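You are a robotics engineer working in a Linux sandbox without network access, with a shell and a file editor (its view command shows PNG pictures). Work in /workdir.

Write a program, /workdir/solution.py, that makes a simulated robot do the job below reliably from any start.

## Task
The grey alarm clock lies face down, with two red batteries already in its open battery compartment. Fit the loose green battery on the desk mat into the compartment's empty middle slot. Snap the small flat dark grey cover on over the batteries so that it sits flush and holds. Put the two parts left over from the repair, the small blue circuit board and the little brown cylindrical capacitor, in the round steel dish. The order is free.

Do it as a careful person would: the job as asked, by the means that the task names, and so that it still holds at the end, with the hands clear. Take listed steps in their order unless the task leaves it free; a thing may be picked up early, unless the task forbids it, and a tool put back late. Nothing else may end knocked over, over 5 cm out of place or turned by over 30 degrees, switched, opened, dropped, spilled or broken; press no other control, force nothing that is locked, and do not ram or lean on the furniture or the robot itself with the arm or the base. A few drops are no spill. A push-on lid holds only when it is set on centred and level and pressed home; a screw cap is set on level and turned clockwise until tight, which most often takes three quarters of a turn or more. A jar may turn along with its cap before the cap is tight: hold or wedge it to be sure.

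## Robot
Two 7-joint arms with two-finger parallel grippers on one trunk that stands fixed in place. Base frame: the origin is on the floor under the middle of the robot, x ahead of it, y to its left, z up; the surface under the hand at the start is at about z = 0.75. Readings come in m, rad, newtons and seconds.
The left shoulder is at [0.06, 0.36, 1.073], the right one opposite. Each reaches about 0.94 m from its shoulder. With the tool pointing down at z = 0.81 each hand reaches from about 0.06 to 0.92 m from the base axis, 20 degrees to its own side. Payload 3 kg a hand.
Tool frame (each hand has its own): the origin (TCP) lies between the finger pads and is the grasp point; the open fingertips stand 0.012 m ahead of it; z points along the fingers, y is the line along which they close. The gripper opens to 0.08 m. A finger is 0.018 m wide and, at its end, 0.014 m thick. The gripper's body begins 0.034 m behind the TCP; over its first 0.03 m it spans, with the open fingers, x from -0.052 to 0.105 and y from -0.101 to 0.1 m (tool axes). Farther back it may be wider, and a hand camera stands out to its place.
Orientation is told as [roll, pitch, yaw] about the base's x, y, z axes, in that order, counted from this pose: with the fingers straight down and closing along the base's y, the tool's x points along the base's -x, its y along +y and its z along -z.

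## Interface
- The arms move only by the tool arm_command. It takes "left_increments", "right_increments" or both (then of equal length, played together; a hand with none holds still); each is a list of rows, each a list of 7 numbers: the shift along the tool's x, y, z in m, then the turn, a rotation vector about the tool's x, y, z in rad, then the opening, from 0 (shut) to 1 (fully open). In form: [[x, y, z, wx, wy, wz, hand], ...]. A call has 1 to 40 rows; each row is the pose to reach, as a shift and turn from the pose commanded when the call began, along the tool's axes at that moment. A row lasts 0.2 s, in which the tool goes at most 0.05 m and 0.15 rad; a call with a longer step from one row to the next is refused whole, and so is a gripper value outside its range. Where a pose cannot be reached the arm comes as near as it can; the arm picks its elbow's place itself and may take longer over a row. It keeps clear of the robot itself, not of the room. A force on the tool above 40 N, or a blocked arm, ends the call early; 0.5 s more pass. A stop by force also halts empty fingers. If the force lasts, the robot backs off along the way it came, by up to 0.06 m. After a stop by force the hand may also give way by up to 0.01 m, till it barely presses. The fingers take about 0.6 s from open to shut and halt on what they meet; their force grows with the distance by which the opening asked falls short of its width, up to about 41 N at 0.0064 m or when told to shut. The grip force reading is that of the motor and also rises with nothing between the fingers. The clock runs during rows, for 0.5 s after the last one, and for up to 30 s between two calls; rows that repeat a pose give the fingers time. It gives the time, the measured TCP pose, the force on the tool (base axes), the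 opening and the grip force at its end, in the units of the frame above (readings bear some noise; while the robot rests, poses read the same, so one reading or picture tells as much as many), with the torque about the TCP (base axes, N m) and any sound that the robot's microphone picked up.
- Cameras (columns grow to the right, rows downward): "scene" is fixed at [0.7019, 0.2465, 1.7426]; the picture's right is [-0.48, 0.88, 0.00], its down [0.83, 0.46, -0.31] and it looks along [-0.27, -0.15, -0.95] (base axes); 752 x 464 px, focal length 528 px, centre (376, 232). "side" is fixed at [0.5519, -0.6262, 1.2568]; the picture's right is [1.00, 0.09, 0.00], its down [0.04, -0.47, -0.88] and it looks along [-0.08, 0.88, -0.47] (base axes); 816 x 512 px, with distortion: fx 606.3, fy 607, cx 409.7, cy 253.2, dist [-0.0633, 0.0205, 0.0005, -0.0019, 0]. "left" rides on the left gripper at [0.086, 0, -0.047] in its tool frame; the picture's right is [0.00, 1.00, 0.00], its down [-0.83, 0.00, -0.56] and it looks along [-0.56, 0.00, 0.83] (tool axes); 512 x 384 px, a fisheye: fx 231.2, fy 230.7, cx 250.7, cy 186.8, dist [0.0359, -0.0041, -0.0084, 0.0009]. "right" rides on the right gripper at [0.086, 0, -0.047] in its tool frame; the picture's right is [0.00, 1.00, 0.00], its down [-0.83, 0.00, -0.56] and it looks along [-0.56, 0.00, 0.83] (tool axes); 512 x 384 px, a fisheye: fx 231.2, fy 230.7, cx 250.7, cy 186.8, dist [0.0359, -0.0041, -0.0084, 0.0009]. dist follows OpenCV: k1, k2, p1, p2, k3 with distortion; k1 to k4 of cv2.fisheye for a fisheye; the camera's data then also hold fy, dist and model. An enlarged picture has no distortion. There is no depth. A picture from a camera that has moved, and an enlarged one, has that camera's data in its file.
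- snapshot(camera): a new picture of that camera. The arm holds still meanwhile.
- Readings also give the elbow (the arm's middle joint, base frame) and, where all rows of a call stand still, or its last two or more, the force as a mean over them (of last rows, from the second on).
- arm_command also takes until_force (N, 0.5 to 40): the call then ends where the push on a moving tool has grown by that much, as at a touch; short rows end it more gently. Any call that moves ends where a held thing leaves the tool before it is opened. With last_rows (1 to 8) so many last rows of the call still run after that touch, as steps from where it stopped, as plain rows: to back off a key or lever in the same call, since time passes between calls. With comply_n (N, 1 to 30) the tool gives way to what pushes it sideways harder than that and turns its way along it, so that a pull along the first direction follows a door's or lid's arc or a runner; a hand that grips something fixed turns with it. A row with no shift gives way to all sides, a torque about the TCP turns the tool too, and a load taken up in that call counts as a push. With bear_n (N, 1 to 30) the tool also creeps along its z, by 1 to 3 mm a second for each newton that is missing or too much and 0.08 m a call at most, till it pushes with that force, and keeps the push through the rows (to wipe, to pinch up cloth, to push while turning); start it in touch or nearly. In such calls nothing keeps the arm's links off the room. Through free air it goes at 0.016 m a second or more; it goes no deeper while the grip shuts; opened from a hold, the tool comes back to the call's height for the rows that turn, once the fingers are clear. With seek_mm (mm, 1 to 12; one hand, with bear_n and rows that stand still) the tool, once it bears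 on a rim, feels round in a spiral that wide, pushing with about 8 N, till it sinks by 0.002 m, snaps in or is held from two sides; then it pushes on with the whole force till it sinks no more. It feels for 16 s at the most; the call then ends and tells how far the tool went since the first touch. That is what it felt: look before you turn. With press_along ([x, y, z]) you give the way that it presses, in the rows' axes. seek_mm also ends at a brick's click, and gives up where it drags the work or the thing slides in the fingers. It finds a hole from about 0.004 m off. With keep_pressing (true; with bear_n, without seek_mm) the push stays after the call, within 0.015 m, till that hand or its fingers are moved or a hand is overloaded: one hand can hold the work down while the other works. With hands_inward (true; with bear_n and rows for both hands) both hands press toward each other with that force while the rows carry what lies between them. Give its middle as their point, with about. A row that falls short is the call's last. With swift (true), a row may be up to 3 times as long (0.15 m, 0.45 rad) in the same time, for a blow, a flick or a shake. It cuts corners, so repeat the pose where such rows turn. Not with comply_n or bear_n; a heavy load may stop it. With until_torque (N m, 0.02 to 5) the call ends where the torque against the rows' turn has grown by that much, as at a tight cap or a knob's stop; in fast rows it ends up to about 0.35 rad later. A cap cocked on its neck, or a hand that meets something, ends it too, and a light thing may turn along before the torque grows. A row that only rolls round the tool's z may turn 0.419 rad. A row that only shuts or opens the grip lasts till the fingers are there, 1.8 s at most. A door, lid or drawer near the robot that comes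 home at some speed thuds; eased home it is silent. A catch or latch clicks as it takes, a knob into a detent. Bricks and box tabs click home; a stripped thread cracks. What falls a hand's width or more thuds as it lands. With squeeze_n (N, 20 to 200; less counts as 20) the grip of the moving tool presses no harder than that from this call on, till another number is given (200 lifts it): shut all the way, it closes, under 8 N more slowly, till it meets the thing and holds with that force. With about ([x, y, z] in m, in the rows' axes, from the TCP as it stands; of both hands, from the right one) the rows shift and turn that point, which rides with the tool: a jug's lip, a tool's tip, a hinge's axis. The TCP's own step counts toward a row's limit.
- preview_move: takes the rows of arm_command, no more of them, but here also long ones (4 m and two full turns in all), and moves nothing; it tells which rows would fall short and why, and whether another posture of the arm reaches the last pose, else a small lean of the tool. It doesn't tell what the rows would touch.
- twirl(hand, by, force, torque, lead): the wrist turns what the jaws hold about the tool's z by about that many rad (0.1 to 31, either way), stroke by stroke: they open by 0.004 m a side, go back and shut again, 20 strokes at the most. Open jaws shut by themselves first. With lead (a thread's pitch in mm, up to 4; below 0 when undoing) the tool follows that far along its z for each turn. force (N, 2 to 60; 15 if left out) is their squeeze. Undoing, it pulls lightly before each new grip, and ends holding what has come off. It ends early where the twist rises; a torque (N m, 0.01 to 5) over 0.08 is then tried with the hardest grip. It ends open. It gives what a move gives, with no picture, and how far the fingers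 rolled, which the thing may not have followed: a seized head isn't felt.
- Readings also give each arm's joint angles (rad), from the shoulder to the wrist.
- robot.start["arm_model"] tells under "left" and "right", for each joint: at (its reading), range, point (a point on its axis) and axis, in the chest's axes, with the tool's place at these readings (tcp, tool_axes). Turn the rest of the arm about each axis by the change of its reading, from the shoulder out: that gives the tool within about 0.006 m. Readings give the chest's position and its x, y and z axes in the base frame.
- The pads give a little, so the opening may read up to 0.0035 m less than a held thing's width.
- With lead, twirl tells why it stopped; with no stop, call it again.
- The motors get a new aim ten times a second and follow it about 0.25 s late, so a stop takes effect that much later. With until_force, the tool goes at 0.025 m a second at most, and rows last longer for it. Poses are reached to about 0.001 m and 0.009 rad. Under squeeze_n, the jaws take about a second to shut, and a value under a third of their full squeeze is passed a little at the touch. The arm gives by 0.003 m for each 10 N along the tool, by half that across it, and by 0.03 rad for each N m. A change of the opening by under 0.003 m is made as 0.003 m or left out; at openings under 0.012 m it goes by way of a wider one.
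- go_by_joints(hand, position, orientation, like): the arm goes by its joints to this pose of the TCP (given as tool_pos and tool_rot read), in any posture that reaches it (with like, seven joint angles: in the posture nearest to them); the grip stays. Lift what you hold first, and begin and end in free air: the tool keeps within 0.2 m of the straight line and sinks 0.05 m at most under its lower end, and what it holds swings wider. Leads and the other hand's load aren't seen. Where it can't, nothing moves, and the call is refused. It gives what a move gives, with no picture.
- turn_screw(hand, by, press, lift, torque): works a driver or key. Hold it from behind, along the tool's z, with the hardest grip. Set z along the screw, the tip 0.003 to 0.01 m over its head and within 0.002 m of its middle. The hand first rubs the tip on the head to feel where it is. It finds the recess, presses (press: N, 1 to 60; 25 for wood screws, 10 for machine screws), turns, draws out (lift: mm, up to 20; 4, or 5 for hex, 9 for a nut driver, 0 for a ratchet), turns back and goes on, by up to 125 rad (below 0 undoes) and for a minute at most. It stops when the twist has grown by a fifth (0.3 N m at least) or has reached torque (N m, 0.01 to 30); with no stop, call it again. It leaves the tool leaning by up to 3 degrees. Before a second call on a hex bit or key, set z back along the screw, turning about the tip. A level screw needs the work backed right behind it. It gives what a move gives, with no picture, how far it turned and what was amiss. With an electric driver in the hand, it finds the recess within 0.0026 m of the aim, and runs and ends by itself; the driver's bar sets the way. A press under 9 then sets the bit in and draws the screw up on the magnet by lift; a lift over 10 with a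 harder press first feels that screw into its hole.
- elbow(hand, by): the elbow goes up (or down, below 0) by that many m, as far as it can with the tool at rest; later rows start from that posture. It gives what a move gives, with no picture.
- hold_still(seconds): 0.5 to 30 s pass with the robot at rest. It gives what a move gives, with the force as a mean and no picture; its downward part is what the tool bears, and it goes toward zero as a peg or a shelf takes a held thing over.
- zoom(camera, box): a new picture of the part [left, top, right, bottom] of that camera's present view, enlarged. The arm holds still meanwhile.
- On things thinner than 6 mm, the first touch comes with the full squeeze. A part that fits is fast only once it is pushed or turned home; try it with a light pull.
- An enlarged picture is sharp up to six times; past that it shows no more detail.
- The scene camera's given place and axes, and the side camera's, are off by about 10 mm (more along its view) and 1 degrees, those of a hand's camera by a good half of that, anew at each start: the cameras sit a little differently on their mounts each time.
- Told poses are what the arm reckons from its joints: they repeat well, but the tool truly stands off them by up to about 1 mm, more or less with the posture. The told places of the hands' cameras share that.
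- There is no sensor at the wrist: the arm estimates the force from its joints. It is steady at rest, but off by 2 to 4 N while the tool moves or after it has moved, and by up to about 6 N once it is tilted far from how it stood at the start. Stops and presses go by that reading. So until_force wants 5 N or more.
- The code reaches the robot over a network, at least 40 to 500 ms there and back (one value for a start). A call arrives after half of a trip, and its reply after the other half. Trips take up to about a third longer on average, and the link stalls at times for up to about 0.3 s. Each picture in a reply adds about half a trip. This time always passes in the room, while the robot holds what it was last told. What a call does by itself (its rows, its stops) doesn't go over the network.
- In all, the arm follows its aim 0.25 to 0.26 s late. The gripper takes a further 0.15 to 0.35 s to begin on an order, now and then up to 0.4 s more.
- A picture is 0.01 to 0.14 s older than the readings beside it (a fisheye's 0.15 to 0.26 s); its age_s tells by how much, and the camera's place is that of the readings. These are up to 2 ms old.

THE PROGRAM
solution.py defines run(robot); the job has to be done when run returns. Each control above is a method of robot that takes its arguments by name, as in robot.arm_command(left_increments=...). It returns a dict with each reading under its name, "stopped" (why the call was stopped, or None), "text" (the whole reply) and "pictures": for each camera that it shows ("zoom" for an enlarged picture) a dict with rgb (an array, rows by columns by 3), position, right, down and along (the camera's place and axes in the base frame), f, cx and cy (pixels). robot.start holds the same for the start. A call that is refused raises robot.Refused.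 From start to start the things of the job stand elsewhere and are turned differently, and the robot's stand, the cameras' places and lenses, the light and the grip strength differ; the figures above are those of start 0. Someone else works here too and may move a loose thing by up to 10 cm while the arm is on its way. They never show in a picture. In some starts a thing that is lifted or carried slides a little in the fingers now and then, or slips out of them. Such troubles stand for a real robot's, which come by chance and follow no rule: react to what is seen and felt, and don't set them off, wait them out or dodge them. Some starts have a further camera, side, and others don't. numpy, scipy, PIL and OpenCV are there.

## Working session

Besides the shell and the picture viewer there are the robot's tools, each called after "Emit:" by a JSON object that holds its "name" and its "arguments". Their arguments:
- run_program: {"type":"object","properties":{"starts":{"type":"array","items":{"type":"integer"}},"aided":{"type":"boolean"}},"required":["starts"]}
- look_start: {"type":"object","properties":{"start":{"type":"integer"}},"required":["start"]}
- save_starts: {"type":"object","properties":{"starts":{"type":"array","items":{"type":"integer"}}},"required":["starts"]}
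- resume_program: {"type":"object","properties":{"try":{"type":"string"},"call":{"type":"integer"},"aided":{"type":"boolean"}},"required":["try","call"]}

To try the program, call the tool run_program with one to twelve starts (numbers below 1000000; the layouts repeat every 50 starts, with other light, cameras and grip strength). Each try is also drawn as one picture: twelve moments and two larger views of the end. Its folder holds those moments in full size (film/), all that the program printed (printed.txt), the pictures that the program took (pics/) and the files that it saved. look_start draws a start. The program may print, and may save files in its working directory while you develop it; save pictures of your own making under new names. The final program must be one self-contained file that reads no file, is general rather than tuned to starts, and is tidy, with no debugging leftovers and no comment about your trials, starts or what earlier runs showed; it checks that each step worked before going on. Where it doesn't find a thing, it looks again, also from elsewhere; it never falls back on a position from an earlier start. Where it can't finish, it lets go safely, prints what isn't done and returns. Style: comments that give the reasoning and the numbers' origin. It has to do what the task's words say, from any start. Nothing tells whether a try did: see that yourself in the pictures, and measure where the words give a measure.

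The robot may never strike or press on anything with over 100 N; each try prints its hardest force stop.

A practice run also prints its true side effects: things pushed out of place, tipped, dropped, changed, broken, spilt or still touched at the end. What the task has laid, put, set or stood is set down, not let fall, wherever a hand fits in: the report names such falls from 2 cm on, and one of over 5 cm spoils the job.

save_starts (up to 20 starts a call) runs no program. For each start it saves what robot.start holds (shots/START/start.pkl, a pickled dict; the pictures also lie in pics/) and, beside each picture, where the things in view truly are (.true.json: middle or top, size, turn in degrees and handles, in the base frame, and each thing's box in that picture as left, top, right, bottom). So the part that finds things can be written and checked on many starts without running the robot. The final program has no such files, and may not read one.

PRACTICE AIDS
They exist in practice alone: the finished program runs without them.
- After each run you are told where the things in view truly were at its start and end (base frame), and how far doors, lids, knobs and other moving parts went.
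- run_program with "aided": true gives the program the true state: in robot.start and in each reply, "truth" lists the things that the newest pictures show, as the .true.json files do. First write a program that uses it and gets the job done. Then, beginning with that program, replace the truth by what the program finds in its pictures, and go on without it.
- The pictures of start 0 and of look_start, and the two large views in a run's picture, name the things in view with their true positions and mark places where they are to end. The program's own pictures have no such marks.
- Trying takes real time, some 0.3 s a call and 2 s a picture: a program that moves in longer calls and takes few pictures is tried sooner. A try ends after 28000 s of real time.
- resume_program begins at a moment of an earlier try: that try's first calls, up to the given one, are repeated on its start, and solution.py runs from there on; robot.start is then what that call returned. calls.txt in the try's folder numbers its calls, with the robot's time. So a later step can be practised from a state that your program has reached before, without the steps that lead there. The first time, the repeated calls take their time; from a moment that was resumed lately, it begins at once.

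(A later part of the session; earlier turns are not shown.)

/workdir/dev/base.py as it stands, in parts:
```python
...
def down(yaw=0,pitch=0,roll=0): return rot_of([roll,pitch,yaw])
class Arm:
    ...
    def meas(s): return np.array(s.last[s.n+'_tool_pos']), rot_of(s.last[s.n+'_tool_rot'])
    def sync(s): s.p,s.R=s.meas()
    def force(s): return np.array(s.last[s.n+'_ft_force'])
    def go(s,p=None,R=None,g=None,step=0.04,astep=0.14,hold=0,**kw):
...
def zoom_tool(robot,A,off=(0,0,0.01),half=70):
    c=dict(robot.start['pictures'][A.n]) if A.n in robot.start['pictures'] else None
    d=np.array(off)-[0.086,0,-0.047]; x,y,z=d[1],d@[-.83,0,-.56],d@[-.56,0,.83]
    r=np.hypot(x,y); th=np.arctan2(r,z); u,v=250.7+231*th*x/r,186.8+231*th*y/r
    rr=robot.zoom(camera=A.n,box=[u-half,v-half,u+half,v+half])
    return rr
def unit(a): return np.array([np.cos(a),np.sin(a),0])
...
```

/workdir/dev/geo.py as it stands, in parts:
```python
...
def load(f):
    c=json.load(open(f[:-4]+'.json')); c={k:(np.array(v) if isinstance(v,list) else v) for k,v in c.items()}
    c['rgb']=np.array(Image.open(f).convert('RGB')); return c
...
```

```bash
cd /workdir; cat dev/cal1.py dev/geo.py dev/mont.py; cat dev/e8.py; cat dev/e4.py; tail -30 runs/014_start0/calls.txt; cat runs/014_start0/printed.txt
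```

```text
import sys,time; sys.path.insert(0,'dev')
from base import *
from scipy.optimize import least_squares
def axes(c):
    M=np.stack([c['right'],c['down'],c['along']],1); u,_,vt=np.linalg.svd(M); return u@vt
def fixed(c,x):
    A=axes(c); B=A@Rot.from_rotvec(x[3:6]).as_matrix()
    d=dict(c); d['position']=c['position']+A@x[:3]; d['right'],d['down'],d['along']=B.T
    if len(x)>6: d['f']=c['f']*(1+x[6])
    return d
def hit(c,uv,z):
    r=np.stack([(uv[:,0]-c['cx'])/c['f'],(uv[:,1]-c['cy'])/c['f'],np.ones(len(uv))],1)@np.stack([c['right'],c['down'],c['along']])
    return c['position']+r*((z-c['position'][2])/r[:,2])[:,None]
def ortho(c,cen,z,half,res,yaw=0):
    n=int(2*half/res); g=(np.arange(n)-(n-1)/2)*res
    X,Y=np.meshgrid(g,g,indexing='ij')
    co,si=np.cos(yaw),np.sin(yaw)
    P=np.stack([cen[0]+co*X-si*Y,cen[1]+si*X+co*Y,np.full_like(X,z)],-1)
    uv=project(c,P.reshape(-1,3)).reshape(n,n,2).astype(np.float32)
    return cv2.remap(c['rgb'],uv[...,0],uv[...,1],cv2.INTER_LINEAR),uv
def calibrate(pics,z0=0.753,free_f=False,verbose=True):
    x=np.zeros(7 if free_f else 6); z=z0
    cen=hit(pics[0],np.array([[256.,256.]]),z)[0]
    sift=cv2.SIFT_create(1500); F=[]
    for c in pics:
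        im,uv=ortho(c,cen,z,0.12,0.0004)
        g=cv2.cvtColor(im,cv2.COLOR_RGB2GRAY)
        m=((uv>8)&(uv<504)).all(-1).astype(np.uint8)
        k,d=sift.detectAndCompute(g,m)
        pt=np.array([p.pt for p in k],np.float32)
        px=np.stack([cv2.remap(uv[...,i],pt[:,:1],pt[:,1:],cv2.INTER_LINEAR)[:,0] for i in (0,1)],1)
        F.append((pt*0.0004,px.astype(float),d))
    M=[]
    for i in range(len(pics)):
        for j in range(i):
            mask=(np.linalg.norm(F[i][0][:,None]-F[j][0][None],axis=2)<0.03).astype(np.uint8)
            mm=cv2.BFMatcher().knnMatch(F[i][2],F[j][2],2,mask)
            mm=[m[0] for m in mm if len(m)==2 and m[0].distance<0.7*m[1].distance]
            a=np.array([m.queryIdx for m in mm]);b=np.array([m.trainIdx for m in mm])
            if len(a)<10: continue
            H,inl=cv2.findHomography(F[i][0][a],F[j][0][b],cv2.RANSAC,0.0004); inl=inl[:,0]>0
            M.append((i,j,F[i][1][a[inl]],F[j][1][b[inl]]))
    n=len(pics); k=len(x)+1
    def res(v):
        C=[fixed(fixed(c,v[:k-1]),v[k+6*i:k+6*i+6]) for i,c in enumerate(pics)]
        r=[(project(C[j],hit(C[i],a,v[k-1]))-b).ravel()/0.5 for i,j,a,b in M]
        return np.concatenate(r+[v[k:]/np.tile([3e-4]*3+[1e-3]*3,n),v[:6]/([0.006]*3+[0.012]*3)])
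    s=least_squares(res,np.concatenate([x,[z],np.zeros(6*n)]),loss='soft_l1',f_scale=1.5,x_scale=0.001)
    np.set_printoptions(suppress=True,linewidth=150)
    cov=np.linalg.inv(s.jac.T@s.jac)
    if verbose: print('x',np.round(s.x[:k]*1000,2),'sd',np.round(np.sqrt(np.diag(cov))[:k]*1000,2),'med',np.median(np.abs(s.fun)).round(3)*.5)
    if verbose and n>8 and not free_f: print(np.round(s.x[k:].reshape(-1,6)*1000,2))
    return s.x[:k]
if __name__=='__main__':
    L=pickle.load(open(sys.argv[1],'rb'))
    for n in('left','right'):
        P=[z for a,z,_ in L if a==n]
        t=time.time(); calibrate(P); print(time.time()-t)
        calibrate(P,free_f=True)
        for sub in ([0,1,2,3],[0,1,5,6],[1,2,3,5,6],[0,2,6],[0,7,8,4],[1,3,5]):
            print(sub,end=' '); calibrate([P[i] for i in sub])
import sys,json,glob; sys.path.insert(0,'dev')
from cal1 import *
from PIL import Image
def load(f):
    c=json.load(open(f[:-4]+'.json')); c={k:(np.array(v) if isinstance(v,list) else v) for k,v in c.items()}
    c['rgb']=np.array(Image.open(f).convert('RGB')); return c
XL=np.array([-2.3,-1.01,5.27,-3.21,-1.47,2.95])/1000
def tri(obs):
    A=np.zeros((3,3));b=np.zeros(3)
    for c,uv in obs:
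        r=np.array([(uv[0]-c['cx'])/c['f'],(uv[1]-c['cy'])/c['f'],1])@np.stack([c['right'],c['down'],c['along']]); r/=np.linalg.norm(r)
        M=np.eye(3)-np.outer(r,r);A+=M;b+=M@c['position']
    return np.linalg.solve(A,b)
def grid(im,res,step=5):
    n=im.shape[0]; im=im.copy()
    for k in range(-60,61,step):
        p=int(round((n-1)/2+k/1000/res))
        if 0<=p<n:
            im[:8,p]=(255,255,0); im[p,:8]=(255,255,0); im[n//2-3:n//2+3,p]=(0,255,255); im[p,n//2-3:n//2+3]=(0,255,255)
            cv2.putText(im,str(k),(p-8,20),0,.35,(255,255,0)); cv2.putText(im,str(k),(10,p+4),0,.35,(255,255,0))
    return im
if __name__=='__main__':
    C=[fixed(load(f),XL) for f in sorted(glob.glob('runs/005_start0/pics/*zoom.png'))]
    k=512/500
    def T(*o): 
        P=tri([(C[i],(u*k,v*k)) for i,u,v in o]); d=P-[0.603,0.275,0]; a=np.radians(-5)
        return np.round([1000*(d[0]*np.cos(a)+d[1]*np.sin(a)),1000*(-d[0]*np.sin(a)+d[1]*np.cos(a)),1000*P[2]],1)
    print('corner ++',T((0,474,387),(1,452,373),(2,175,418)))
    print('corner -+',T((0,474,121),(1,487,177),(2,449,368)))
    print('corner +-',T((0,77,387),(1,93,374),(3,72,340)))
    print('corner --',T((0,77,121),(1,65,177),(3,333,421)))
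    print('contact top near inner',T((0,106,226),(1,103,251)), 'outer',T((0,83,226),(1,80,251)))
    print('plus mark',T((0,225,253),(2,240,124),(3,271,209)))
    print('spring tip',T((0,424,254),(1,423,250)))
    a=grid(ortho(C[0],[0.603,0.275],0.7925,0.04,0.0001,np.radians(-5))[0],0.0001)
    b=grid(ortho(C[0],[0.603,0.275],0.7855,0.04,0.0001,np.radians(-5))[0],0.0001)
    Image.fromarray(np.hstack([a,b])).save('tmp/a.png')
    def T2(*o): return np.round(1000*(tri([(C[i],(u*k,v*k)) for i,u,v in o])-[0.6,0.47,0]),1)
    print('tab',T2((4,424,219),(5,421,245)),'rib',T2((4,126,200),(5,117,226)))
import sys
from PIL import Image, ImageDraw
out,cols,size=sys.argv[1],int(sys.argv[2]),int(sys.argv[3]); fs=sys.argv[4:]
ims=[Image.open(f).convert('RGB') for f in fs]
ims=[i.resize((size,int(i.height*size/i.width)),Image.LANCZOS) for i in ims]
h=max(i.height for i in ims)
W=Image.new('RGB',(cols*size,h*((len(ims)+cols-1)//cols)))
for k,(i,f) in enumerate(zip(ims,fs)):
    ImageDraw.Draw(i).text((3,3),f[-40:].replace('runs/','').replace('pics/','').replace('.png',''),fill='yellow')
    W.paste(i,((k%cols)*size,(k//cols)*h))
W.save(out)
def run(robot):
    L=Arm(robot,'left'); Rr=Arm(robot,'right'); d=np.radians
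    s=np.array([0.6024,0.2753,0.]); a=unit(d(84.7))
    Mt=np.array([0.0337,0,0.0083])
    def pose(Ma,Mz,th):
        R=down(d(-95.3),pitch=-d(th)); return s+a*Ma/1000+Z*Mz-R@Mt,R
    def fine(p,R):
        L.go(p,R,step=0.01); L.sync(); L.go(p,R)
    def st(tag):
        p=L.meas()[0]; T=[t for t in L.last['truth'] if 'centre' in t]
        F=L.force()
        print(tag,'a %.1f z %.1f w %.1f'%((p-s)@a*1000,p[2]*1000-12,L.last['left_width']*1000),'Fa %.1f Fz %.1f gf %.1f'%(F@a,F[2],L.last['left_gripper_force']),[(t['centre'],t.get('now',t.get('yaw'))) for t in T if t['name'] in('centre battery spring','alarm clock') or (t['name']=='small battery' and abs(t['centre'][0]-0.602)<0.005)],L.last['stopped'])
    R=down(d(55),pitch=d(28-55.9)); cam=s+Z*0.79-(R@np.array([-0.56,0,0.83]))*0.3
    Rr.go(cam-R@np.array([0.086,0,-0.047]),R)
    def obs(): robot.zoom(camera='right',box=[250-42,187-42,250+42,187+42])
    fine(*pose(18.5,0.800,20)); obs(); st('over')
    L.go(*pose(18.5,0.7885,20),step=0.004); st('down'); obs()
    L.go(g=0.0125/0.08,hold=3); st('open'); obs()
    L.go(L.p+Z*0.03,step=0.01)
    R=down(d(-5.3),pitch=d(90-55.9)); cam=s+Z*0.79-(R@np.array([-0.56,0,0.83]))*0.13
    L.go(cam-R@np.array([0.086,0,-0.047]),R,g=0.066/0.08); r=robot.zoom(camera='left',box=[250-60,187-60,250+60,187+60]); st('look')
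    # pinch
    def pp(w,z2,roll):  # finger 2 inner tip edge at a=37
        R=down(d(-5.3),roll=-roll); return s+a*0.037+Z*z2-R@np.array([0,w/2,0.012]),R
    fine(*pp(0.066,0.80,0.04)); zoom_tool(robot,L,half=110)
    L.go(*pp(0.066,0.787,0.04),step=0.003,hold=1); st('press'); zoom_tool(robot,L,half=110)
    for w in (0.062,0.0585,0.055):
        L.go(*pp(w,0.787,0.04),g=w/0.08,hold=3); st(w)
    zoom_tool(robot,L,half=110)
    L.go(*pp(w,0.787,0.0),hold=2); st('roll'); zoom_tool(robot,L,half=110)
    L.go(*pp(0.060,0.787,0.0),g=0.06/0.08,hold=3); st('open'); zoom_tool(robot,L,half=110)
    L.go(L.p+Z*0.03,step=0.01); obs()
    R=down(d(-5.3),pitch=d(90-55.9)); cam=s+Z*0.79-(R@np.array([-0.56,0,0.83]))*0.13
    L.go(cam-R@np.array([0.086,0,-0.047]),R); r=robot.zoom(camera='left',box=[250-60,187-60,250+60,187+60]); st('look')
def run(robot):
    L=Arm(robot,'left'); Rr=Arm(robot,'right'); d=np.radians
    cap=np.array([0.453,0.028,0.7665])
    Rr.go(cap+Z*0.05,down(d(91)),g=0.0155/0.08); Rr.go(cap,step=0.01); Rr.rep('at cap')
    Rr.go(g=0,squeeze_n=20); Rr.rep('grip')
    Rr.go(cap+Z*0.06); Rr.go([0.70,-0.04,0.83],down(d(45))); Rr.go([0.70,-0.04,0.78]); Rr.go([0.70,-0.04,0.762],step=0.002,until_force=5); Rr.rep('dish')
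    Rr.go(g=0.3); Rr.go(Rr.p+Z*0.15); Rr.go([0.45,-0.35,1.05],down(0))
    b=np.array([0.480,0.022,0.758])+unit(d(84))*0.011
    L.go([b[0],b[1],0.85],down(d(0)),g=0.3); L.go(None,down(d(84))); L.rep('over'); print(L.last['text'])
    L.go([b[0],b[1],0.775]); L.go([b[0],b[1],0.76],step=0.002,until_force=5); L.rep('mat')
    L.go(L.p+Z*0.002); L.rep('up')
    zoom_tool(robot,L)
    L.go(g=0,squeeze_n=40); L.rep('grip')
    zoom_tool(robot,L)
    L.go(L.p+Z*0.07); zoom_tool(robot,L)
    s=np.array([0.6024,0.2753,0.792]); a=unit(d(84.7))
    L.go(s-a*0.011+Z*0.045,down(d(-95.3))); L.rep('over slot'); zoom_tool(robot,L)
65 82.6 s arm_command
66 82.7 s zoom
67 84.2 s arm_command
68 86.0 s arm_command
69 87.6 s arm_command
70 89.4 s arm_command
71 89.5 s zoom
72 91.3 s arm_command
73 91.5 s zoom
74 92.5 s arm_command
75 93.5 s arm_command
76 94.6 s arm_command
77 95.6 s arm_command
78 95.7 s zoom
79 98.0 s arm_command
80 98.1 s zoom
81 99.6 s arm_command
82 101.1 s arm_command
83 102.2 s arm_command
84 103.0 s arm_command
85 104.2 s arm_command
86 105.4 s arm_command
87 106.6 s arm_command
88 107.8 s arm_command
89 109.0 s arm_command
90 110.3 s arm_command
91 110.4 s zoom
92 111.2 s arm_command
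93 112.9 s arm_command
94 113.0 s zoom
over f1 -25.7 803.7 f2 36.4 800.9 Fa -0.6 Fz 0.2 gf 0.1 [([0.604, 0.277, 0.788], -96.0), ([0.606, 0.302, 0.784], 0.0009)] None []
press f1 -25.3 794.1 f2 37.0 792.3 Fa -0.1 Fz 8.8 gf 0.2 [([0.605, 0.277, 0.788], -95.0), ([0.607, 0.302, 0.784], 0.0009)] None []
pinch f1 -22.0 794.3 f2 33.3 792.5 Fa -0.1 Fz 8.6 gf 0.4 [([0.605, 0.274, 0.786], -96.0), ([0.607, 0.298, 0.784], 0.0013)] None []
0.03 f1 -22.1 793.0 f2 33.2 792.2 Fa 0.3 Fz 9.9 gf 0.5 [([0.605, 0.274, 0.786], -95.0), ([0.607, 0.298, 0.784], 0.0013)] None []
0.015 f1 -22.0 792.2 f2 33.2 792.0 Fa 1.3 Fz 10.8 gf 0.1 [([0.605, 0.274, 0.786], -95.0), ([0.607, 0.298, 0.784], 0.0013)] None []
0 f1 -22.1 792.0 f2 33.1 792.0 Fa 1.5 Fz 11.5 gf 0.1 [([0.605, 0.273, 0.786], -95.0), ([0.607, 0.298, 0.784], 0.0013)] None []
-0.015 f1 -22.0 791.9 f2 33.3 792.1 Fa 1.4 Fz 11.9 gf 0.1 [([0.605, 0.273, 0.786], -95.0), ([0.607, 0.298, 0.784], 0.0013)] None []
open f1 -25.6 792.1 f2 36.7 792.1 Fa -0.0 Fz -0.5 gf 0.1 [([0.605, 0.275, 0.786], -95.0), ([0.607, 0.3, 0.784], 0.0013)] None []
0.795 f1 -9.0 795.2 f2 -9.0 795.2 Fa 0.3 Fz 0.1 gf 31.5 [([0.605, 0.276, 0.786], -95.0), ([0.607, 0.3, 0.784], 0.0014)] None []
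0.793 f1 -8.8 793.0 f2 -8.8 793.0 Fa -1.0 Fz 1.5 gf 31.0 [([0.605, 0.276, 0.786], -95.0), ([0.607, 0.3, 0.784], 0.0014)] None []
0.791 f1 -9.0 790.4 f2 -9.0 790.4 Fa 0.3 Fz 0.5 gf 32.3 [([0.605, 0.275, 0.785], -95.0), ([0.607, 0.3, 0.784], 0.0011)] None []
0.789 f1 -8.8 789.1 f2 -8.8 789.1 Fa 2.0 Fz 2.4 gf 32.1 [([0.605, 0.275, 0.784], -95.0), ([0.607, 0.3, 0.784], 0.0012)] None []
0.787 f1 -8.9 789.0 f2 -8.9 789.0 Fa 1.1 Fz 4.3 gf 31.7 [([0.605, 0.275, 0.784], -95.0), ([0.607, 0.3, 0.784], 0.0012)] None []
0.785 f1 -8.9 789.0 f2 -8.9 789.0 Fa 1.3 Fz 9.0 gf 31.6 [([0.605, 0.275, 0.784], -95.0), ([0.607, 0.3, 0.784], 0.0012)] None []
look f1 0.0 823.0 f2 0.0 823.0 Fa -0.7 Fz 0.7 gf 31.8 [([0.605, 0.275, 0.784], -95.0), ([0.607, 0.3, 0.784], 0.0011)] None []
```

```bash
cd /workdir; python dev/mont.py tmp/a.png 3 512 $(ls runs/005_start0/pics/*zoom.png | head -6); ls runs/013_start0/pics runs/014_start0/pics; python - <<'E'
import json
for t in json.load(open('shots/0/pics/000_scene.true.json')): print(t)
E
```

```text
runs/013_start0/pics:
066_zoom.json
066_zoom.png
071_zoom.json
071_zoom.png
081_zoom.json
081_zoom.png
084_zoom.json
084_zoom.png
091_zoom.json
091_zoom.png
094_zoom.json
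094_zoom.png
097_zoom.json
097_zoom.png

runs/014_start0/pics:
085_zoom.json
085_zoom.png
092_zoom.json
092_zoom.png
094_zoom.json
094_zoom.png
100_zoom.json
100_zoom.png
102_zoom.json
102_zoom.png
115_zoom.json
115_zoom.png
119_zoom.json
119_zoom.png
time_s
things
```

View /workdir/tmp/a.png

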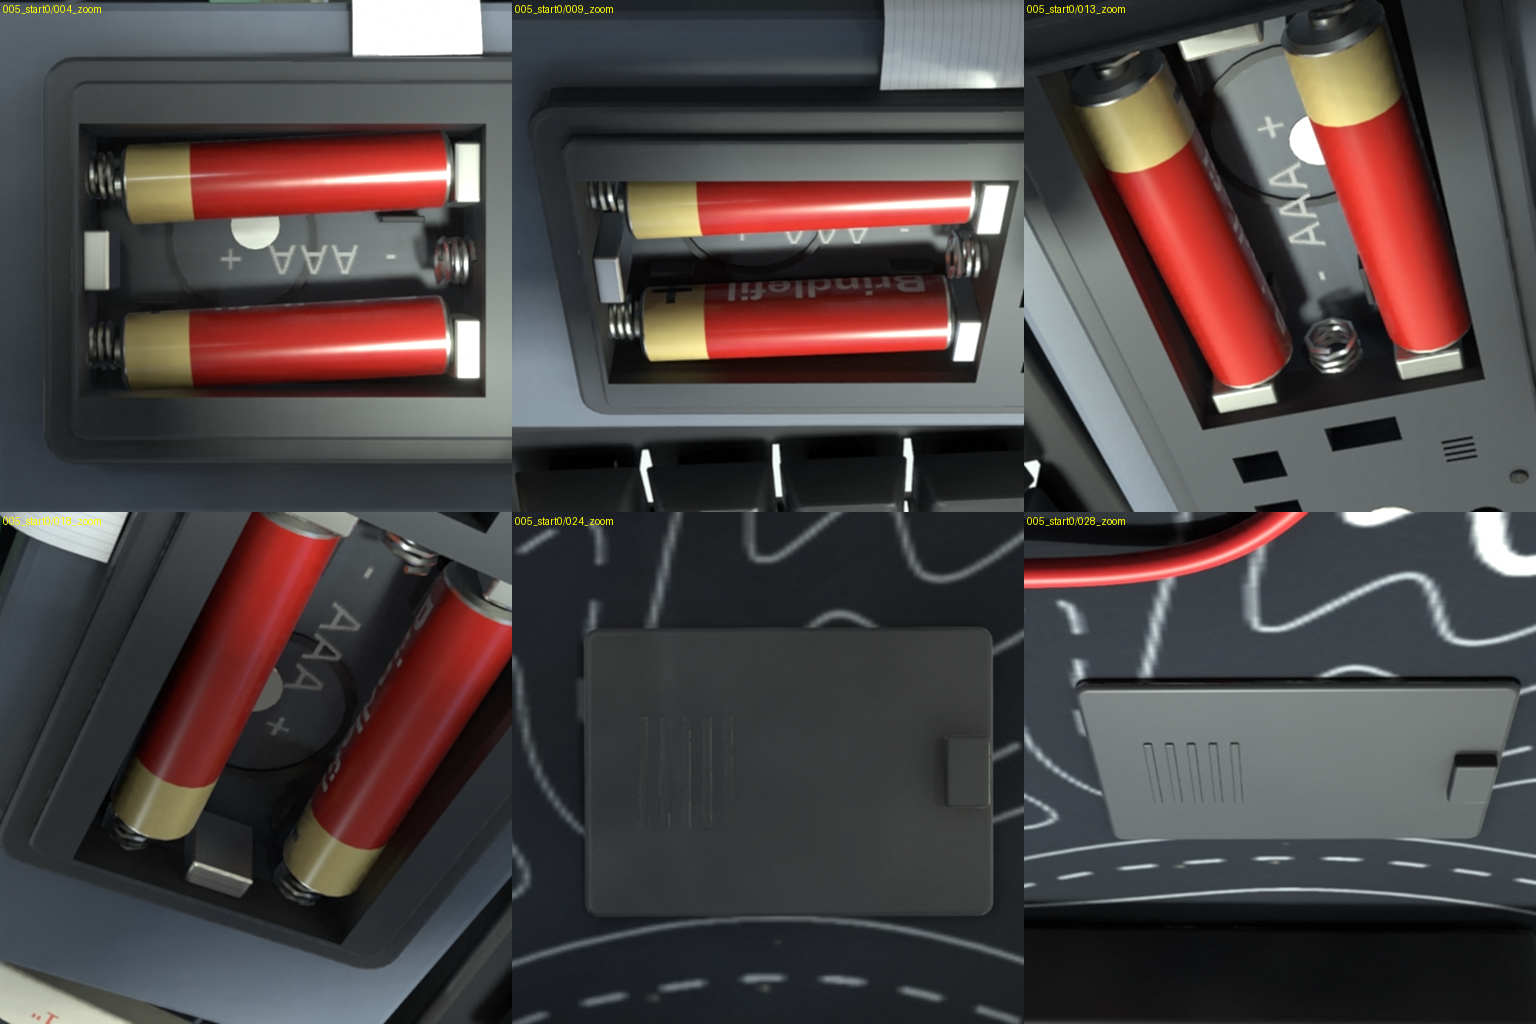

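```bash
cd /workdir; python - <<'E'
import json
for t in json.load(open('shots/0/pics/000_scene.true.json'))['things']: print(t)
E
cat > dev/e12.py <<'E'
def run(robot):
    L=Arm(robot,'left'); Rr=Arm(robot,'right'); d=np.radians
    s=np.array([0.6045,0.275,0.]); a=unit(d(84.7))
    def fine(p,R):
        L.go(p,R,step=0.01); L.sync(); L.go(p,R)
    def st(tag):
        p=L.meas()[0]; T=[t for t in L.last['truth'] if 'centre' in t]
        F=L.force()
        print(tag,'p',np.round(p,4),'w %.1f'%(L.last['left_width']*1000),'F',F,'gf %.1f'%(L.last['left_gripper_force']),[(t['name'][:8],t['centre'],t.get('now',t.get('yaw'))) for t in T if t['name'] in('alarm clock','battery cover')],L.last['stopped'],[l for l in L.last['text'].split('\n') if 'sound' in l or 'click' in l])
    def top():
        R=down(d(-5.3),pitch=d(90-55.9)); cam=s+Z*0.79-(R@np.array([-0.56,0,0.83]))*0.13
        L.go(cam-R@np.array([0.086,0,-0.047]),R); r=robot.zoom(camera='left',box=[250-80,187-80,250+80,187+80]); st('look')
    print([t for t in robot.start['truth']])
    R=down(d(55),pitch=d(22-55.9)); cam=s+Z*0.79-(R@np.array([-0.56,0,0.83]))*0.3
    Rr.go(cam-R@np.array([0.086,0,-0.047]),R)
    def obs(): robot.zoom(camera='right',box=[250-42,187-42,250+42,187+42])
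    cov=np.array([0.6,0.47,0.755])
    L.go(L.p+Z*0.03)
    L.go(cov+Z*0.1,down(d(-90)),g=0.052/0.08); fine(cov+Z*0.016,down(d(-90)))
    L.go(cov+Z*0.005,step=0.002,until_force=5); st('mat')
    L.go(g=0,squeeze_n=30); st('grip'); zoom_tool(robot,L,half=100)
    L.go(L.p+Z*0.08); st('lift'); zoom_tool(robot,L,half=100)
    R=down(d(-95.3))
    L.go(s+Z*0.84,R); fine(s+Z*0.81,R); st('over'); zoom_tool(robot,L,half=100); obs()
    for z in (0.795,0.793,0.792,0.791,0.790,0.789):
        L.go(s+Z*(z+0.012),hold=2); st(z)
    zoom_tool(robot,L,half=100); obs()
    L.go(s+Z*(0.7915+0.012),hold=1)
    L.go(g=0.048/0.08,hold=3); st('open'); obs()
    L.go(L.p+Z*0.03); top(); obs()
    R=down(d(-5.3))
    L.go(s+Z*0.83,R,g=0); fine(s+Z*0.812,R)
    for z in (0.795,0.793,0.791,0.789,0.787,0.785,0.783,0.781):
        L.go(s+Z*(z+0.012),hold=2); st(z)
    obs()
    L.go(s+Z*0.83); top(); obs()
E
cat dev/base.py dev/e12.py > solution.py
```

```text
{'name': 'small battery', 'centre': [0.48, 0.022, 0.758], 'size': [0.044, 0.01, 0.01], 'yaw': 84.0, 'tilt': 0, 'foot_top_z': [0.753, 0.763], 'box': [316, 236, 337, 252]}
{'name': 'centre clock battery slot', 'top': [0.603, 0.275, 0.779], 'size': [0.047, 0.012], 'yaw': -95.0}
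{'name': 'alarm clock', 'centre': [0.605, 0.296, 0.772], 'size': [0.15, 0.07, 0.039], 'yaw': -95.0, 'tilt': 0, 'foot_top_z': [0.753, 0.792], 'box': [379, 331, 469, 410]}
{'name': 'salvaged circuit board', 'centre': [0.534, -0.113, 0.757], 'size': [0.042, 0.032, 0.008], 'yaw': 132.0, 'tilt': 0, 'foot_top_z': [0.753, 0.761], 'box': [242, 226, 266, 246]}
{'name': 'steel parts dish', 'centre': [0.702, -0.04, 0.774], 'size': [0.15, 0.146, 0.042], 'yaw': -86.0, 'tilt': 0, 'foot_top_z': [0.753, 0.795], 'box': [191, 286, 275, 369]}
{'name': 'capacitor', 'centre': [0.453, 0.037, 0.759], 'size': [0.043, 0.012, 0.012], 'yaw': -89.0, 'tilt': 0, 'foot_top_z': [0.753, 0.765], 'box': [329, 229, 348, 242]}
{'name': 'test lead plug', 'centre': [0.486, 0.34, 0.787], 'size': [0.021, 0.009, 0.015], 'yaw': -5.0, 'tilt': 0, 'foot_top_z': [0.78, 0.795]}
{'name': 'range dial', 'centre': [0.481, 0.375, 0.783], 'handles': [[0.481, 0.375, 0.786]], 'moves': 'turns', 'axis': [0.0, 0.0, -1.0], 'pivot': [0.481, 0.375, 0.779], 'now': 135.0, 'shut_open': [0.0, 270.0]}
{'name': 'test lead plug', 'centre': [0.485, 0.326, 0.787], 'size': [0.021, 0.009, 0.015], 'yaw': -5.0, 'tilt': 0, 'foot_top_z': [0.78, 0.795], 'box': [464, 312, 473, 324]}
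{'name': 'space key', 'centre': [0.667, 0.375, 0.782], 'moves': 'slides', 'axis': [0.0, 0.0, -1.0], 'now': -0.0, 'shut_open': [0.0, 0.004], 'box': [416, 403, 481, 448]}
{'name': 'alt key', 'centre': [0.669, 0.447, 0.782], 'moves': 'slides', 'axis': [0.0, 0.0, -1.0], 'now': -0.0, 'shut_open': [0.0, 0.004], 'box': [477, 439, 493, 456]}
{'name': 'v key', 'centre': [0.687, 0.396, 0.782], 'moves': 'slides', 'axis': [0.0, 0.0, -1.0], 'now': -0.0, 'shut_open': [0.0, 0.004], 'box': [447, 435, 461, 449]}
{'name': 'c key', 'centre': [0.688, 0.415, 0.782], 'moves': 'slides', 'axis': [0.0, 0.0, -1.0], 'now': -0.0, 'shut_open': [0.0, 0.004], 'box': [457, 441, 471, 455]}
{'name': 'sys key', 'centre': [0.67, 0.47, 0.782], 'moves': 'slides', 'axis': [0.0, 0.0, -1.0], 'now': -0.0, 'shut_open': [0.0, 0.004], 'box': [490, 447, 506, 463]}
{'name': 'menu mouse button', 'centre': [0.585, 0.094, 0.775], 'moves': 'slides', 'axis': [0.0, 0.0, -1.0], 'now': -0.0, 'shut_open': [0.0, 0.001], 'box': [323, 290, 346, 323]}
{'name': 'b key', 'centre': [0.686, 0.377, 0.782], 'moves': 'slides', 'axis': [0.0, 0.0, -1.0], 'now': -0.0, 'shut_open': [0.0, 0.004], 'box': [437, 429, 451, 443]}
```

Emit:
{"name": "resume_program", "arguments": {"try": "runs/014_start0", "call": 94, "aided": true}}

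```text
start 0: the program ran to its end; ended at 163 s after 46 calls; force stops 0; side effects: none; picture: runs/015_start0/film.png
truly, at the start (base frame, m): small battery middle [0.48, 0.022, 0.758], turned 84.0 degrees; centre clock battery slot top [0.603, 0.275, 0.779], turned -95.0 degrees; alarm clock middle [0.605, 0.296, 0.772], turned -95.0 degrees; salvaged circuit board middle [0.534, -0.113, 0.757], turned 132.0 degrees; steel parts dish middle [0.702, -0.04, 0.774], turned -86.0 degrees; capacitor middle [0.453, 0.037, 0.759], turned -89.0 degrees; test lead plug middle [0.486, 0.34, 0.787], turned -5.0 degrees; range dial middle [0.481, 0.375, 0.783], turned to 135.0 degrees (shut 0.0, open 270.0); test lead plug middle [0.485, 0.326, 0.787], turned -5.0 degrees; space key middle [0.667, 0.375, 0.782], slid to -0.0 (shut 0.0, open 0.004); alt key middle [0.669, 0.447, 0.782], slid to -0.0 (shut 0.0, open 0.004); v key middle [0.687, 0.396, 0.782], slid to -0.0 (shut 0.0, open 0.004); c key middle [0.688, 0.415, 0.782], slid to -0.0 (shut 0.0, open 0.004); sys key middle [0.67, 0.47, 0.782], slid to -0.0 (shut 0.0, open 0.004); menu mouse button middle [0.585, 0.094, 0.775], slid to -0.0 (shut 0.0, open 0.001); b key middle [0.686, 0.377, 0.782], slid to -0.0 (shut 0.0, open 0.004)
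truly, at the end (base frame, m): small battery middle [0.606, 0.275, 0.784], turned -95.0 degrees; centre clock battery slot top [0.606, 0.275, 0.779], turned -94.0 degrees; alarm clock middle [0.608, 0.296, 0.772], turned -94.0 degrees; salvaged circuit board middle [0.534, -0.113, 0.757], turned 132.0 degrees; steel parts dish middle [0.702, -0.04, 0.774], turned -86.0 degrees; capacitor middle [0.706, -0.034, 0.773], turned -135.0 degrees; fn key middle [0.664, 0.28, 0.782], slid to -0.0 (shut 0.0, open 0.004); menu key middle [0.664, 0.256, 0.782], slid to -0.0 (shut 0.0, open 0.004); small battery middle [0.617, 0.275, 0.784], turned -94.0 degrees; battery cover middle [0.606, 0.276, 0.794], turned -96.0 degrees; slash key middle [0.683, 0.282, 0.782], slid to -0.0 (shut 0.0, open 0.004); second alt key middle [0.665, 0.304, 0.782], slid to -0.0 (shut 0.0, open 0.004); rear battery spring middle [0.616, 0.25, 0.784], slid to 0.0011 (shut 0.0, open 0.003); second ctrl key middle [0.663, 0.232, 0.782], slid to -0.0 (shut 0.0, open 0.004); second shift key middle [0.682, 0.246, 0.782], slid to -0.0 (shut 0.0, open 0.004); period key middle [0.684, 0.301, 0.782], slid to -0.0 (shut 0.0, open 0.004)
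truly, parts that move: range dial turns from 0 (shut) to 270 (open) degrees: 135 at the start, 135 to 135 on the way, 135 at the end; space key slides from 0 (shut) to 4 (open) mm: -0 at the start, -0 to -0 on the way, -0 at the end; alt key slides from 0 (shut) to 4 (open) mm: -0 at the start, -0 to -0 on the way, -0 at the end; v key slides from 0 (shut) to 4 (open) mm: -0 at the start, -0 to -0 on the way, -0 at the end; c key slides from 0 (shut) to 4 (open) mm: -0 at the start, -0 to -0 on the way, -0 at the end; sys key slides from 0 (shut) to 4 (open) mm: -0 at the start, -0 to -0 on the way, -0 at the end; menu mouse button slides from 0 (shut) to 1 (open) mm: -0 at the start, -0 to -0 on the way, -0 at the end; b key slides from 0 (shut) to 4 (open) mm: -0 at the start, -0 to -0 on the way, -0 at the end
alarm cl', [0.607, 0.296, 0.772], -94.0), ('battery ', [0.605, 0.275, 0.796], -96.0)] None []
0.792 p [0.605  0.2751 0.8057] w 39.3 F [-2.1  3.2  1.9] gf 27.2 [('alarm cl', [0.607, 0.296, 0.772], -94.0), ('battery ', [0.605, 0.275, 0.795], -96.0)] None []
0.791 p [0.6053 0.2751 0.8056] w 39.3 F [-2.4  3.2  4.1] gf 27.0 [('alarm cl', [0.607, 0.296, 0.772], -94.0), ('battery ', [0.606, 0.275, 0.795], -95.0)] None []
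0.79 p [0.6057 0.2748 0.8057] w 39.3 F [-3.3  3.3  6.3] gf 27.3 [('alarm cl', [0.607, 0.296, 0.772], -94.0), ('battery ', [0.606, 0.275, 0.795], -95.0)] None []
0.789 p [0.6057 0.2746 0.8057] w 39.3 F [-2.7  4.   8.4] gf 27.1 [('alarm cl', [0.607, 0.296, 0.772], -94.0), ('battery ', [0.606, 0.275, 0.795], -95.0)] None []
open p [0.6055 0.275  0.8059] w 48.3 F [-1.9  2.3 -0.9] gf 0.1 [('alarm cl', [0.607, 0.296, 0.772], -94.0), ('battery ', [0.606, 0.276, 0.795], -95.0)] None []
look p [0.6497 0.2707 0.8336] w 48.3 F [-1.9 -1.7  0.2] gf 0.0 [('alarm cl', [0.607, 0.296, 0.772], -94.0), ('battery ', [0.606, 0.276, 0.795], -95.0)] None []
0.795 p [0.6051 0.275  0.8071] w 0.0 F [-0.9  1.2  1.4] gf 0.1 [('alarm cl', [0.607, 0.296, 0.772], -94.0), ('battery ', [0.606, 0.276, 0.795], -96.0)] None []
0.793 p [0.6051 0.2751 0.807 ] w 0.0 F [-1.2  1.2  4.1] gf 0.1 [('alarm cl', [0.607, 0.296, 0.772], -94.0), ('battery ', [0.606, 0.276, 0.795], -96.0)] None []
0.791 p [0.6054 0.2749 0.8069] w 0.0 F [-2.6  1.4  8.4] gf 0.2 [('alarm cl', [0.607, 0.296, 0.772], -94.0), ('battery ', [0.606, 0.276, 0.795], -96.0)] None []
0.789 p [0.6054 0.2749 0.8068] w 0.0 F [-1.5  1.2 11.9] gf 0.1 [('alarm cl', [0.607, 0.296, 0.772], -94.0), ('battery ', [0.606, 0.275, 0.795], -96.0)] None []
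0.787 p [0.6055 0.2748 0.8067] w 0.0 F [-2.9  1.5 16.2] gf 0.2 [('alarm cl', [0.607, 0.296, 0.772], -94.0), ('battery ', [0.606, 0.275, 0.795], -96.0)] None []
0.785 p [0.6057 0.2748 0.8065] w 0.0 F [-4.4  1.8 20.7] gf 0.1 [('alarm cl', [0.608, 0.296, 0.772], -94.0), ('battery ', [0.607, 0.275, 0.795], -96.0)] None []
0.783 p [0.6061 0.2747 0.8062] w 0.0 F [-6.1  2.1 25.1] gf 0.0 [('alarm cl', [0.608, 0.296, 0.772], -94.0), ('battery ', [0.607, 0.275, 0.795], -95.0)] None []
0.781 p [0.6061 0.2747 0.8055] w 0.0 F [-7.6  1.7 28.2] gf 0.1 [('alarm cl', [0.609, 0.296, 0.772], -94.0), ('battery ', [0.607, 0.275, 0.794], -95.0)] None []
look p [0.6493 0.2713 0.8324] w 0.0 F [-1.9  0.  -0.1] gf 0.0 [('alarm cl', [0.608, 0.296, 0.772], -94.0), ('battery ', [0.606, 0.276, 0.794], -96.0)] None []
```

```bash
cd /workdir; cat runs/015_start0/printed.txt | cut -c1-260 | tail -n +2; python dev/mont.py tmp/a.png 4 400 $(ls runs/015_start0/pics/*zoom.png)
```

```text
mat p [0.5995 0.4694 0.7652] w 51.7 F [-1.4 -0.5  0. ] gf 0.1 [('alarm cl', [0.606, 0.296, 0.772], -95.0), ('battery ', [0.6, 0.47, 0.755], -90.0)] stopped in row 6 (left hand): the force on the tool changed by as much as was asked; the commanded pose now lies
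grip p [0.5995 0.4694 0.7652] w 39.3 F [-1.3 -0.5  0. ] gf 27.1 [('alarm cl', [0.606, 0.296, 0.772], -95.0), ('battery ', [0.6, 0.47, 0.755], -90.0)] None []
lift p [0.6009 0.4697 0.8451] w 39.3 F [-2.9  0.6 -0.4] gf 26.9 [('alarm cl', [0.606, 0.296, 0.772], -95.0), ('battery ', [0.601, 0.47, 0.835], -90.0)] None []
over p [0.6052 0.275  0.8107] w 39.3 F [-1.3  2.3 -0.6] gf 26.7 [('alarm cl', [0.606, 0.296, 0.772], -95.0), ('battery ', [0.605, 0.275, 0.8], -96.0)] None []
0.795 p [0.6049 0.2751 0.8076] w 39.3 F [-1.5  2.  -1. ] gf 26.7 [('alarm cl', [0.607, 0.296, 0.772], -94.0), ('battery ', [0.605, 0.275, 0.797], -96.0)] None []
0.793 p [0.6049 0.2751 0.8058] w 39.3 F [-2.2  3.1 -0.3] gf 27.3 [('alarm cl', [0.607, 0.296, 0.772], -94.0), ('battery ', [0.605, 0.275, 0.796], -96.0)] None []
0.792 p [0.605  0.2751 0.8057] w 39.3 F [-2.1  3.2  1.9] gf 27.2 [('alarm cl', [0.607, 0.296, 0.772], -94.0), ('battery ', [0.605, 0.275, 0.795], -96.0)] None []
0.791 p [0.6053 0.2751 0.8056] w 39.3 F [-2.4  3.2  4.1] gf 27.0 [('alarm cl', [0.607, 0.296, 0.772], -94.0), ('battery ', [0.606, 0.275, 0.795], -95.0)] None []
0.79 p [0.6057 0.2748 0.8057] w 39.3 F [-3.3  3.3  6.3] gf 27.3 [('alarm cl', [0.607, 0.296, 0.772], -94.0), ('battery ', [0.606, 0.275, 0.795], -95.0)] None []
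0.789 p [0.6057 0.2746 0.8057] w 39.3 F [-2.7  4.   8.4] gf 27.1 [('alarm cl', [0.607, 0.296, 0.772], -94.0), ('battery ', [0.606, 0.275, 0.795], -95.0)] None []
open p [0.6055 0.275  0.8059] w 48.3 F [-1.9  2.3 -0.9] gf 0.1 [('alarm cl', [0.607, 0.296, 0.772], -94.0), ('battery ', [0.606, 0.276, 0.795], -95.0)] None []
look p [0.6497 0.2707 0.8336] w 48.3 F [-1.9 -1.7  0.2] gf 0.0 [('alarm cl', [0.607, 0.296, 0.772], -94.0), ('battery ', [0.606, 0.276, 0.795], -95.0)] None []
0.795 p [0.6051 0.275  0.8071] w 0.0 F [-0.9  1.2  1.4] gf 0.1 [('alarm cl', [0.607, 0.296, 0.772], -94.0), ('battery ', [0.606, 0.276, 0.795], -96.0)] None []
0.793 p [0.6051 0.2751 0.807 ] w 0.0 F [-1.2  1.2  4.1] gf 0.1 [('alarm cl', [0.607, 0.296, 0.772], -94.0), ('battery ', [0.606, 0.276, 0.795], -96.0)] None []
0.791 p [0.6054 0.2749 0.8069] w 0.0 F [-2.6  1.4  8.4] gf 0.2 [('alarm cl', [0.607, 0.296, 0.772], -94.0), ('battery ', [0.606, 0.276, 0.795], -96.0)] None []
0.789 p [0.6054 0.2749 0.8068] w 0.0 F [-1.5  1.2 11.9] gf 0.1 [('alarm cl', [0.607, 0.296, 0.772], -94.0), ('battery ', [0.606, 0.275, 0.795], -96.0)] None []
0.787 p [0.6055 0.2748 0.8067] w 0.0 F [-2.9  1.5 16.2] gf 0.2 [('alarm cl', [0.607, 0.296, 0.772], -94.0), ('battery ', [0.606, 0.275, 0.795], -96.0)] None []
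0.785 p [0.6057 0.2748 0.8065] w 0.0 F [-4.4  1.8 20.7] gf 0.1 [('alarm cl', [0.608, 0.296, 0.772], -94.0), ('battery ', [0.607, 0.275, 0.795], -96.0)] None []
0.783 p [0.6061 0.2747 0.8062] w 0.0 F [-6.1  2.1 25.1] gf 0.0 [('alarm cl', [0.608, 0.296, 0.772], -94.0), ('battery ', [0.607, 0.275, 0.795], -95.0)] None []
0.781 p [0.6061 0.2747 0.8055] w 0.0 F [-7.6  1.7 28.2] gf 0.1 [('alarm cl', [0.609, 0.296, 0.772], -94.0), ('battery ', [0.607, 0.275, 0.794], -95.0)] None []
look p [0.6493 0.2713 0.8324] w 0.0 F [-1.9  0.  -0.1] gf 0.0 [('alarm cl', [0.608, 0.296, 0.772], -94.0), ('battery ', [0.606, 0.276, 0.794], -96.0)] None []
```

View /workdir/tmp/a.png

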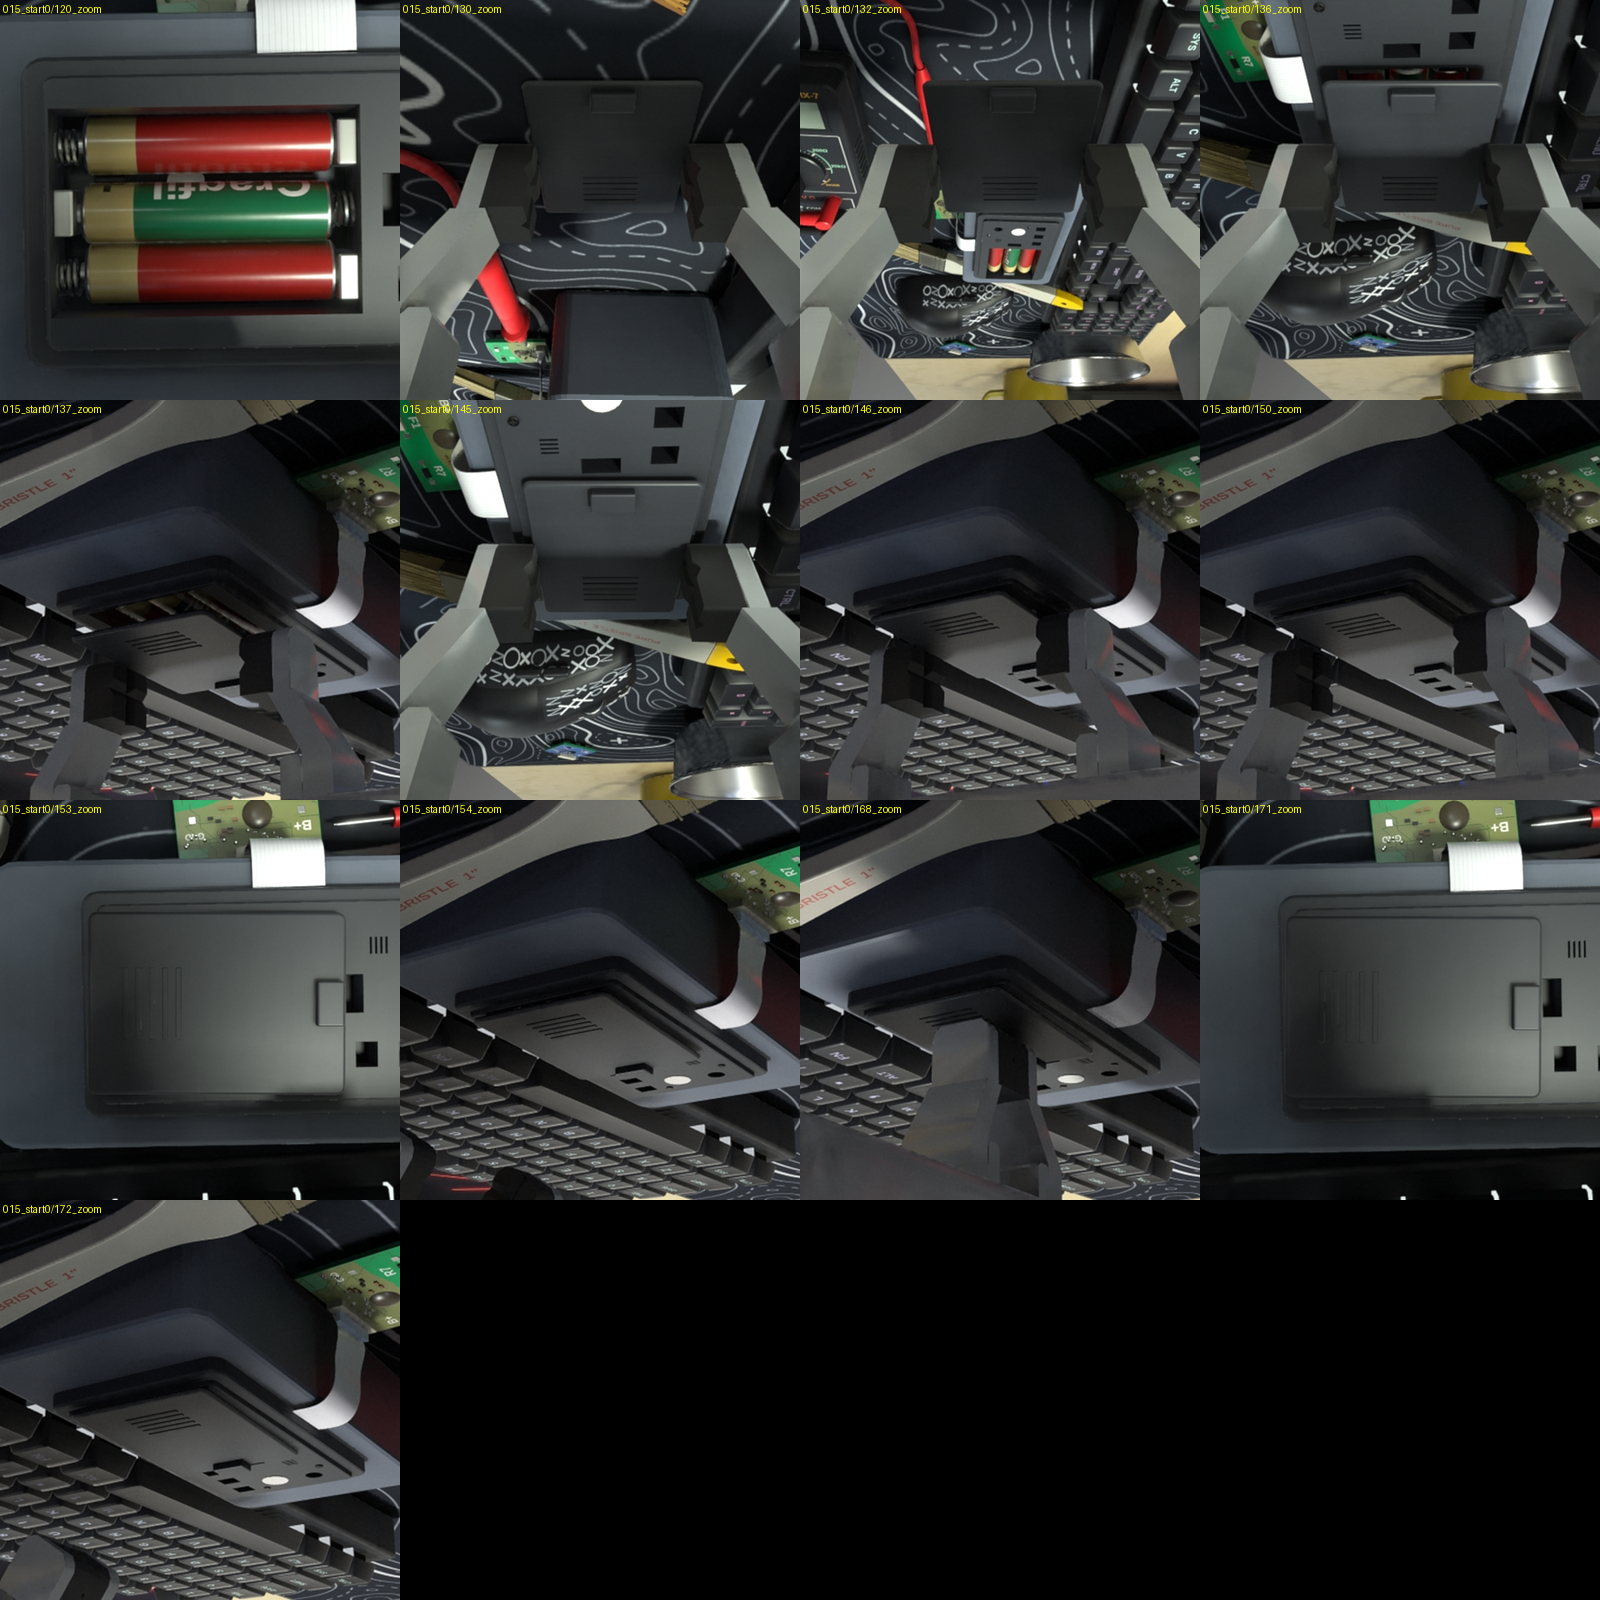

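```bash
cd /workdir; tail -22 runs/015_start0/calls.txt; cat > dev/e13.py <<'E'
def run(robot):
    L=Arm(robot,'left'); d=np.radians
    print(robot.start['text'][:300])
    p=L.p.copy()
    for k in range(1,13):
        r=L.go(p-Z*0.0015*k,hold=2); 
        print(k,L.meas()[0],L.force(),[ (t['centre'],t['yaw'],t['foot_top_z']) for t in r['truth'] if t['name']=='battery cover'],[k for k in r if k not in robot.start], r['stopped'])
        if k in(1,12): print(r['text'][:1500])
        print([l for l in r['text'].split('\n') if not l.startswith(('left','right','t:','chest'))][:3])
        if r['stopped']: break
E
cat dev/base.py dev/e13.py > solution.py
```

```text
119 142.2 s arm_command
120 142.3 s zoom
121 143.2 s arm_command
122 146.2 s arm_command
123 146.3 s zoom
124 146.4 s zoom
125 148.1 s arm_command
126 149.1 s arm_command
127 150.0 s arm_command
128 151.2 s arm_command
129 152.4 s arm_command
130 153.6 s arm_command
131 154.9 s arm_command
132 156.1 s arm_command
133 157.3 s arm_command
134 158.5 s arm_command
135 159.7 s arm_command
136 159.8 s zoom
137 160.7 s arm_command
138 162.3 s arm_command
139 162.4 s zoom
140 162.6 s zoom
```

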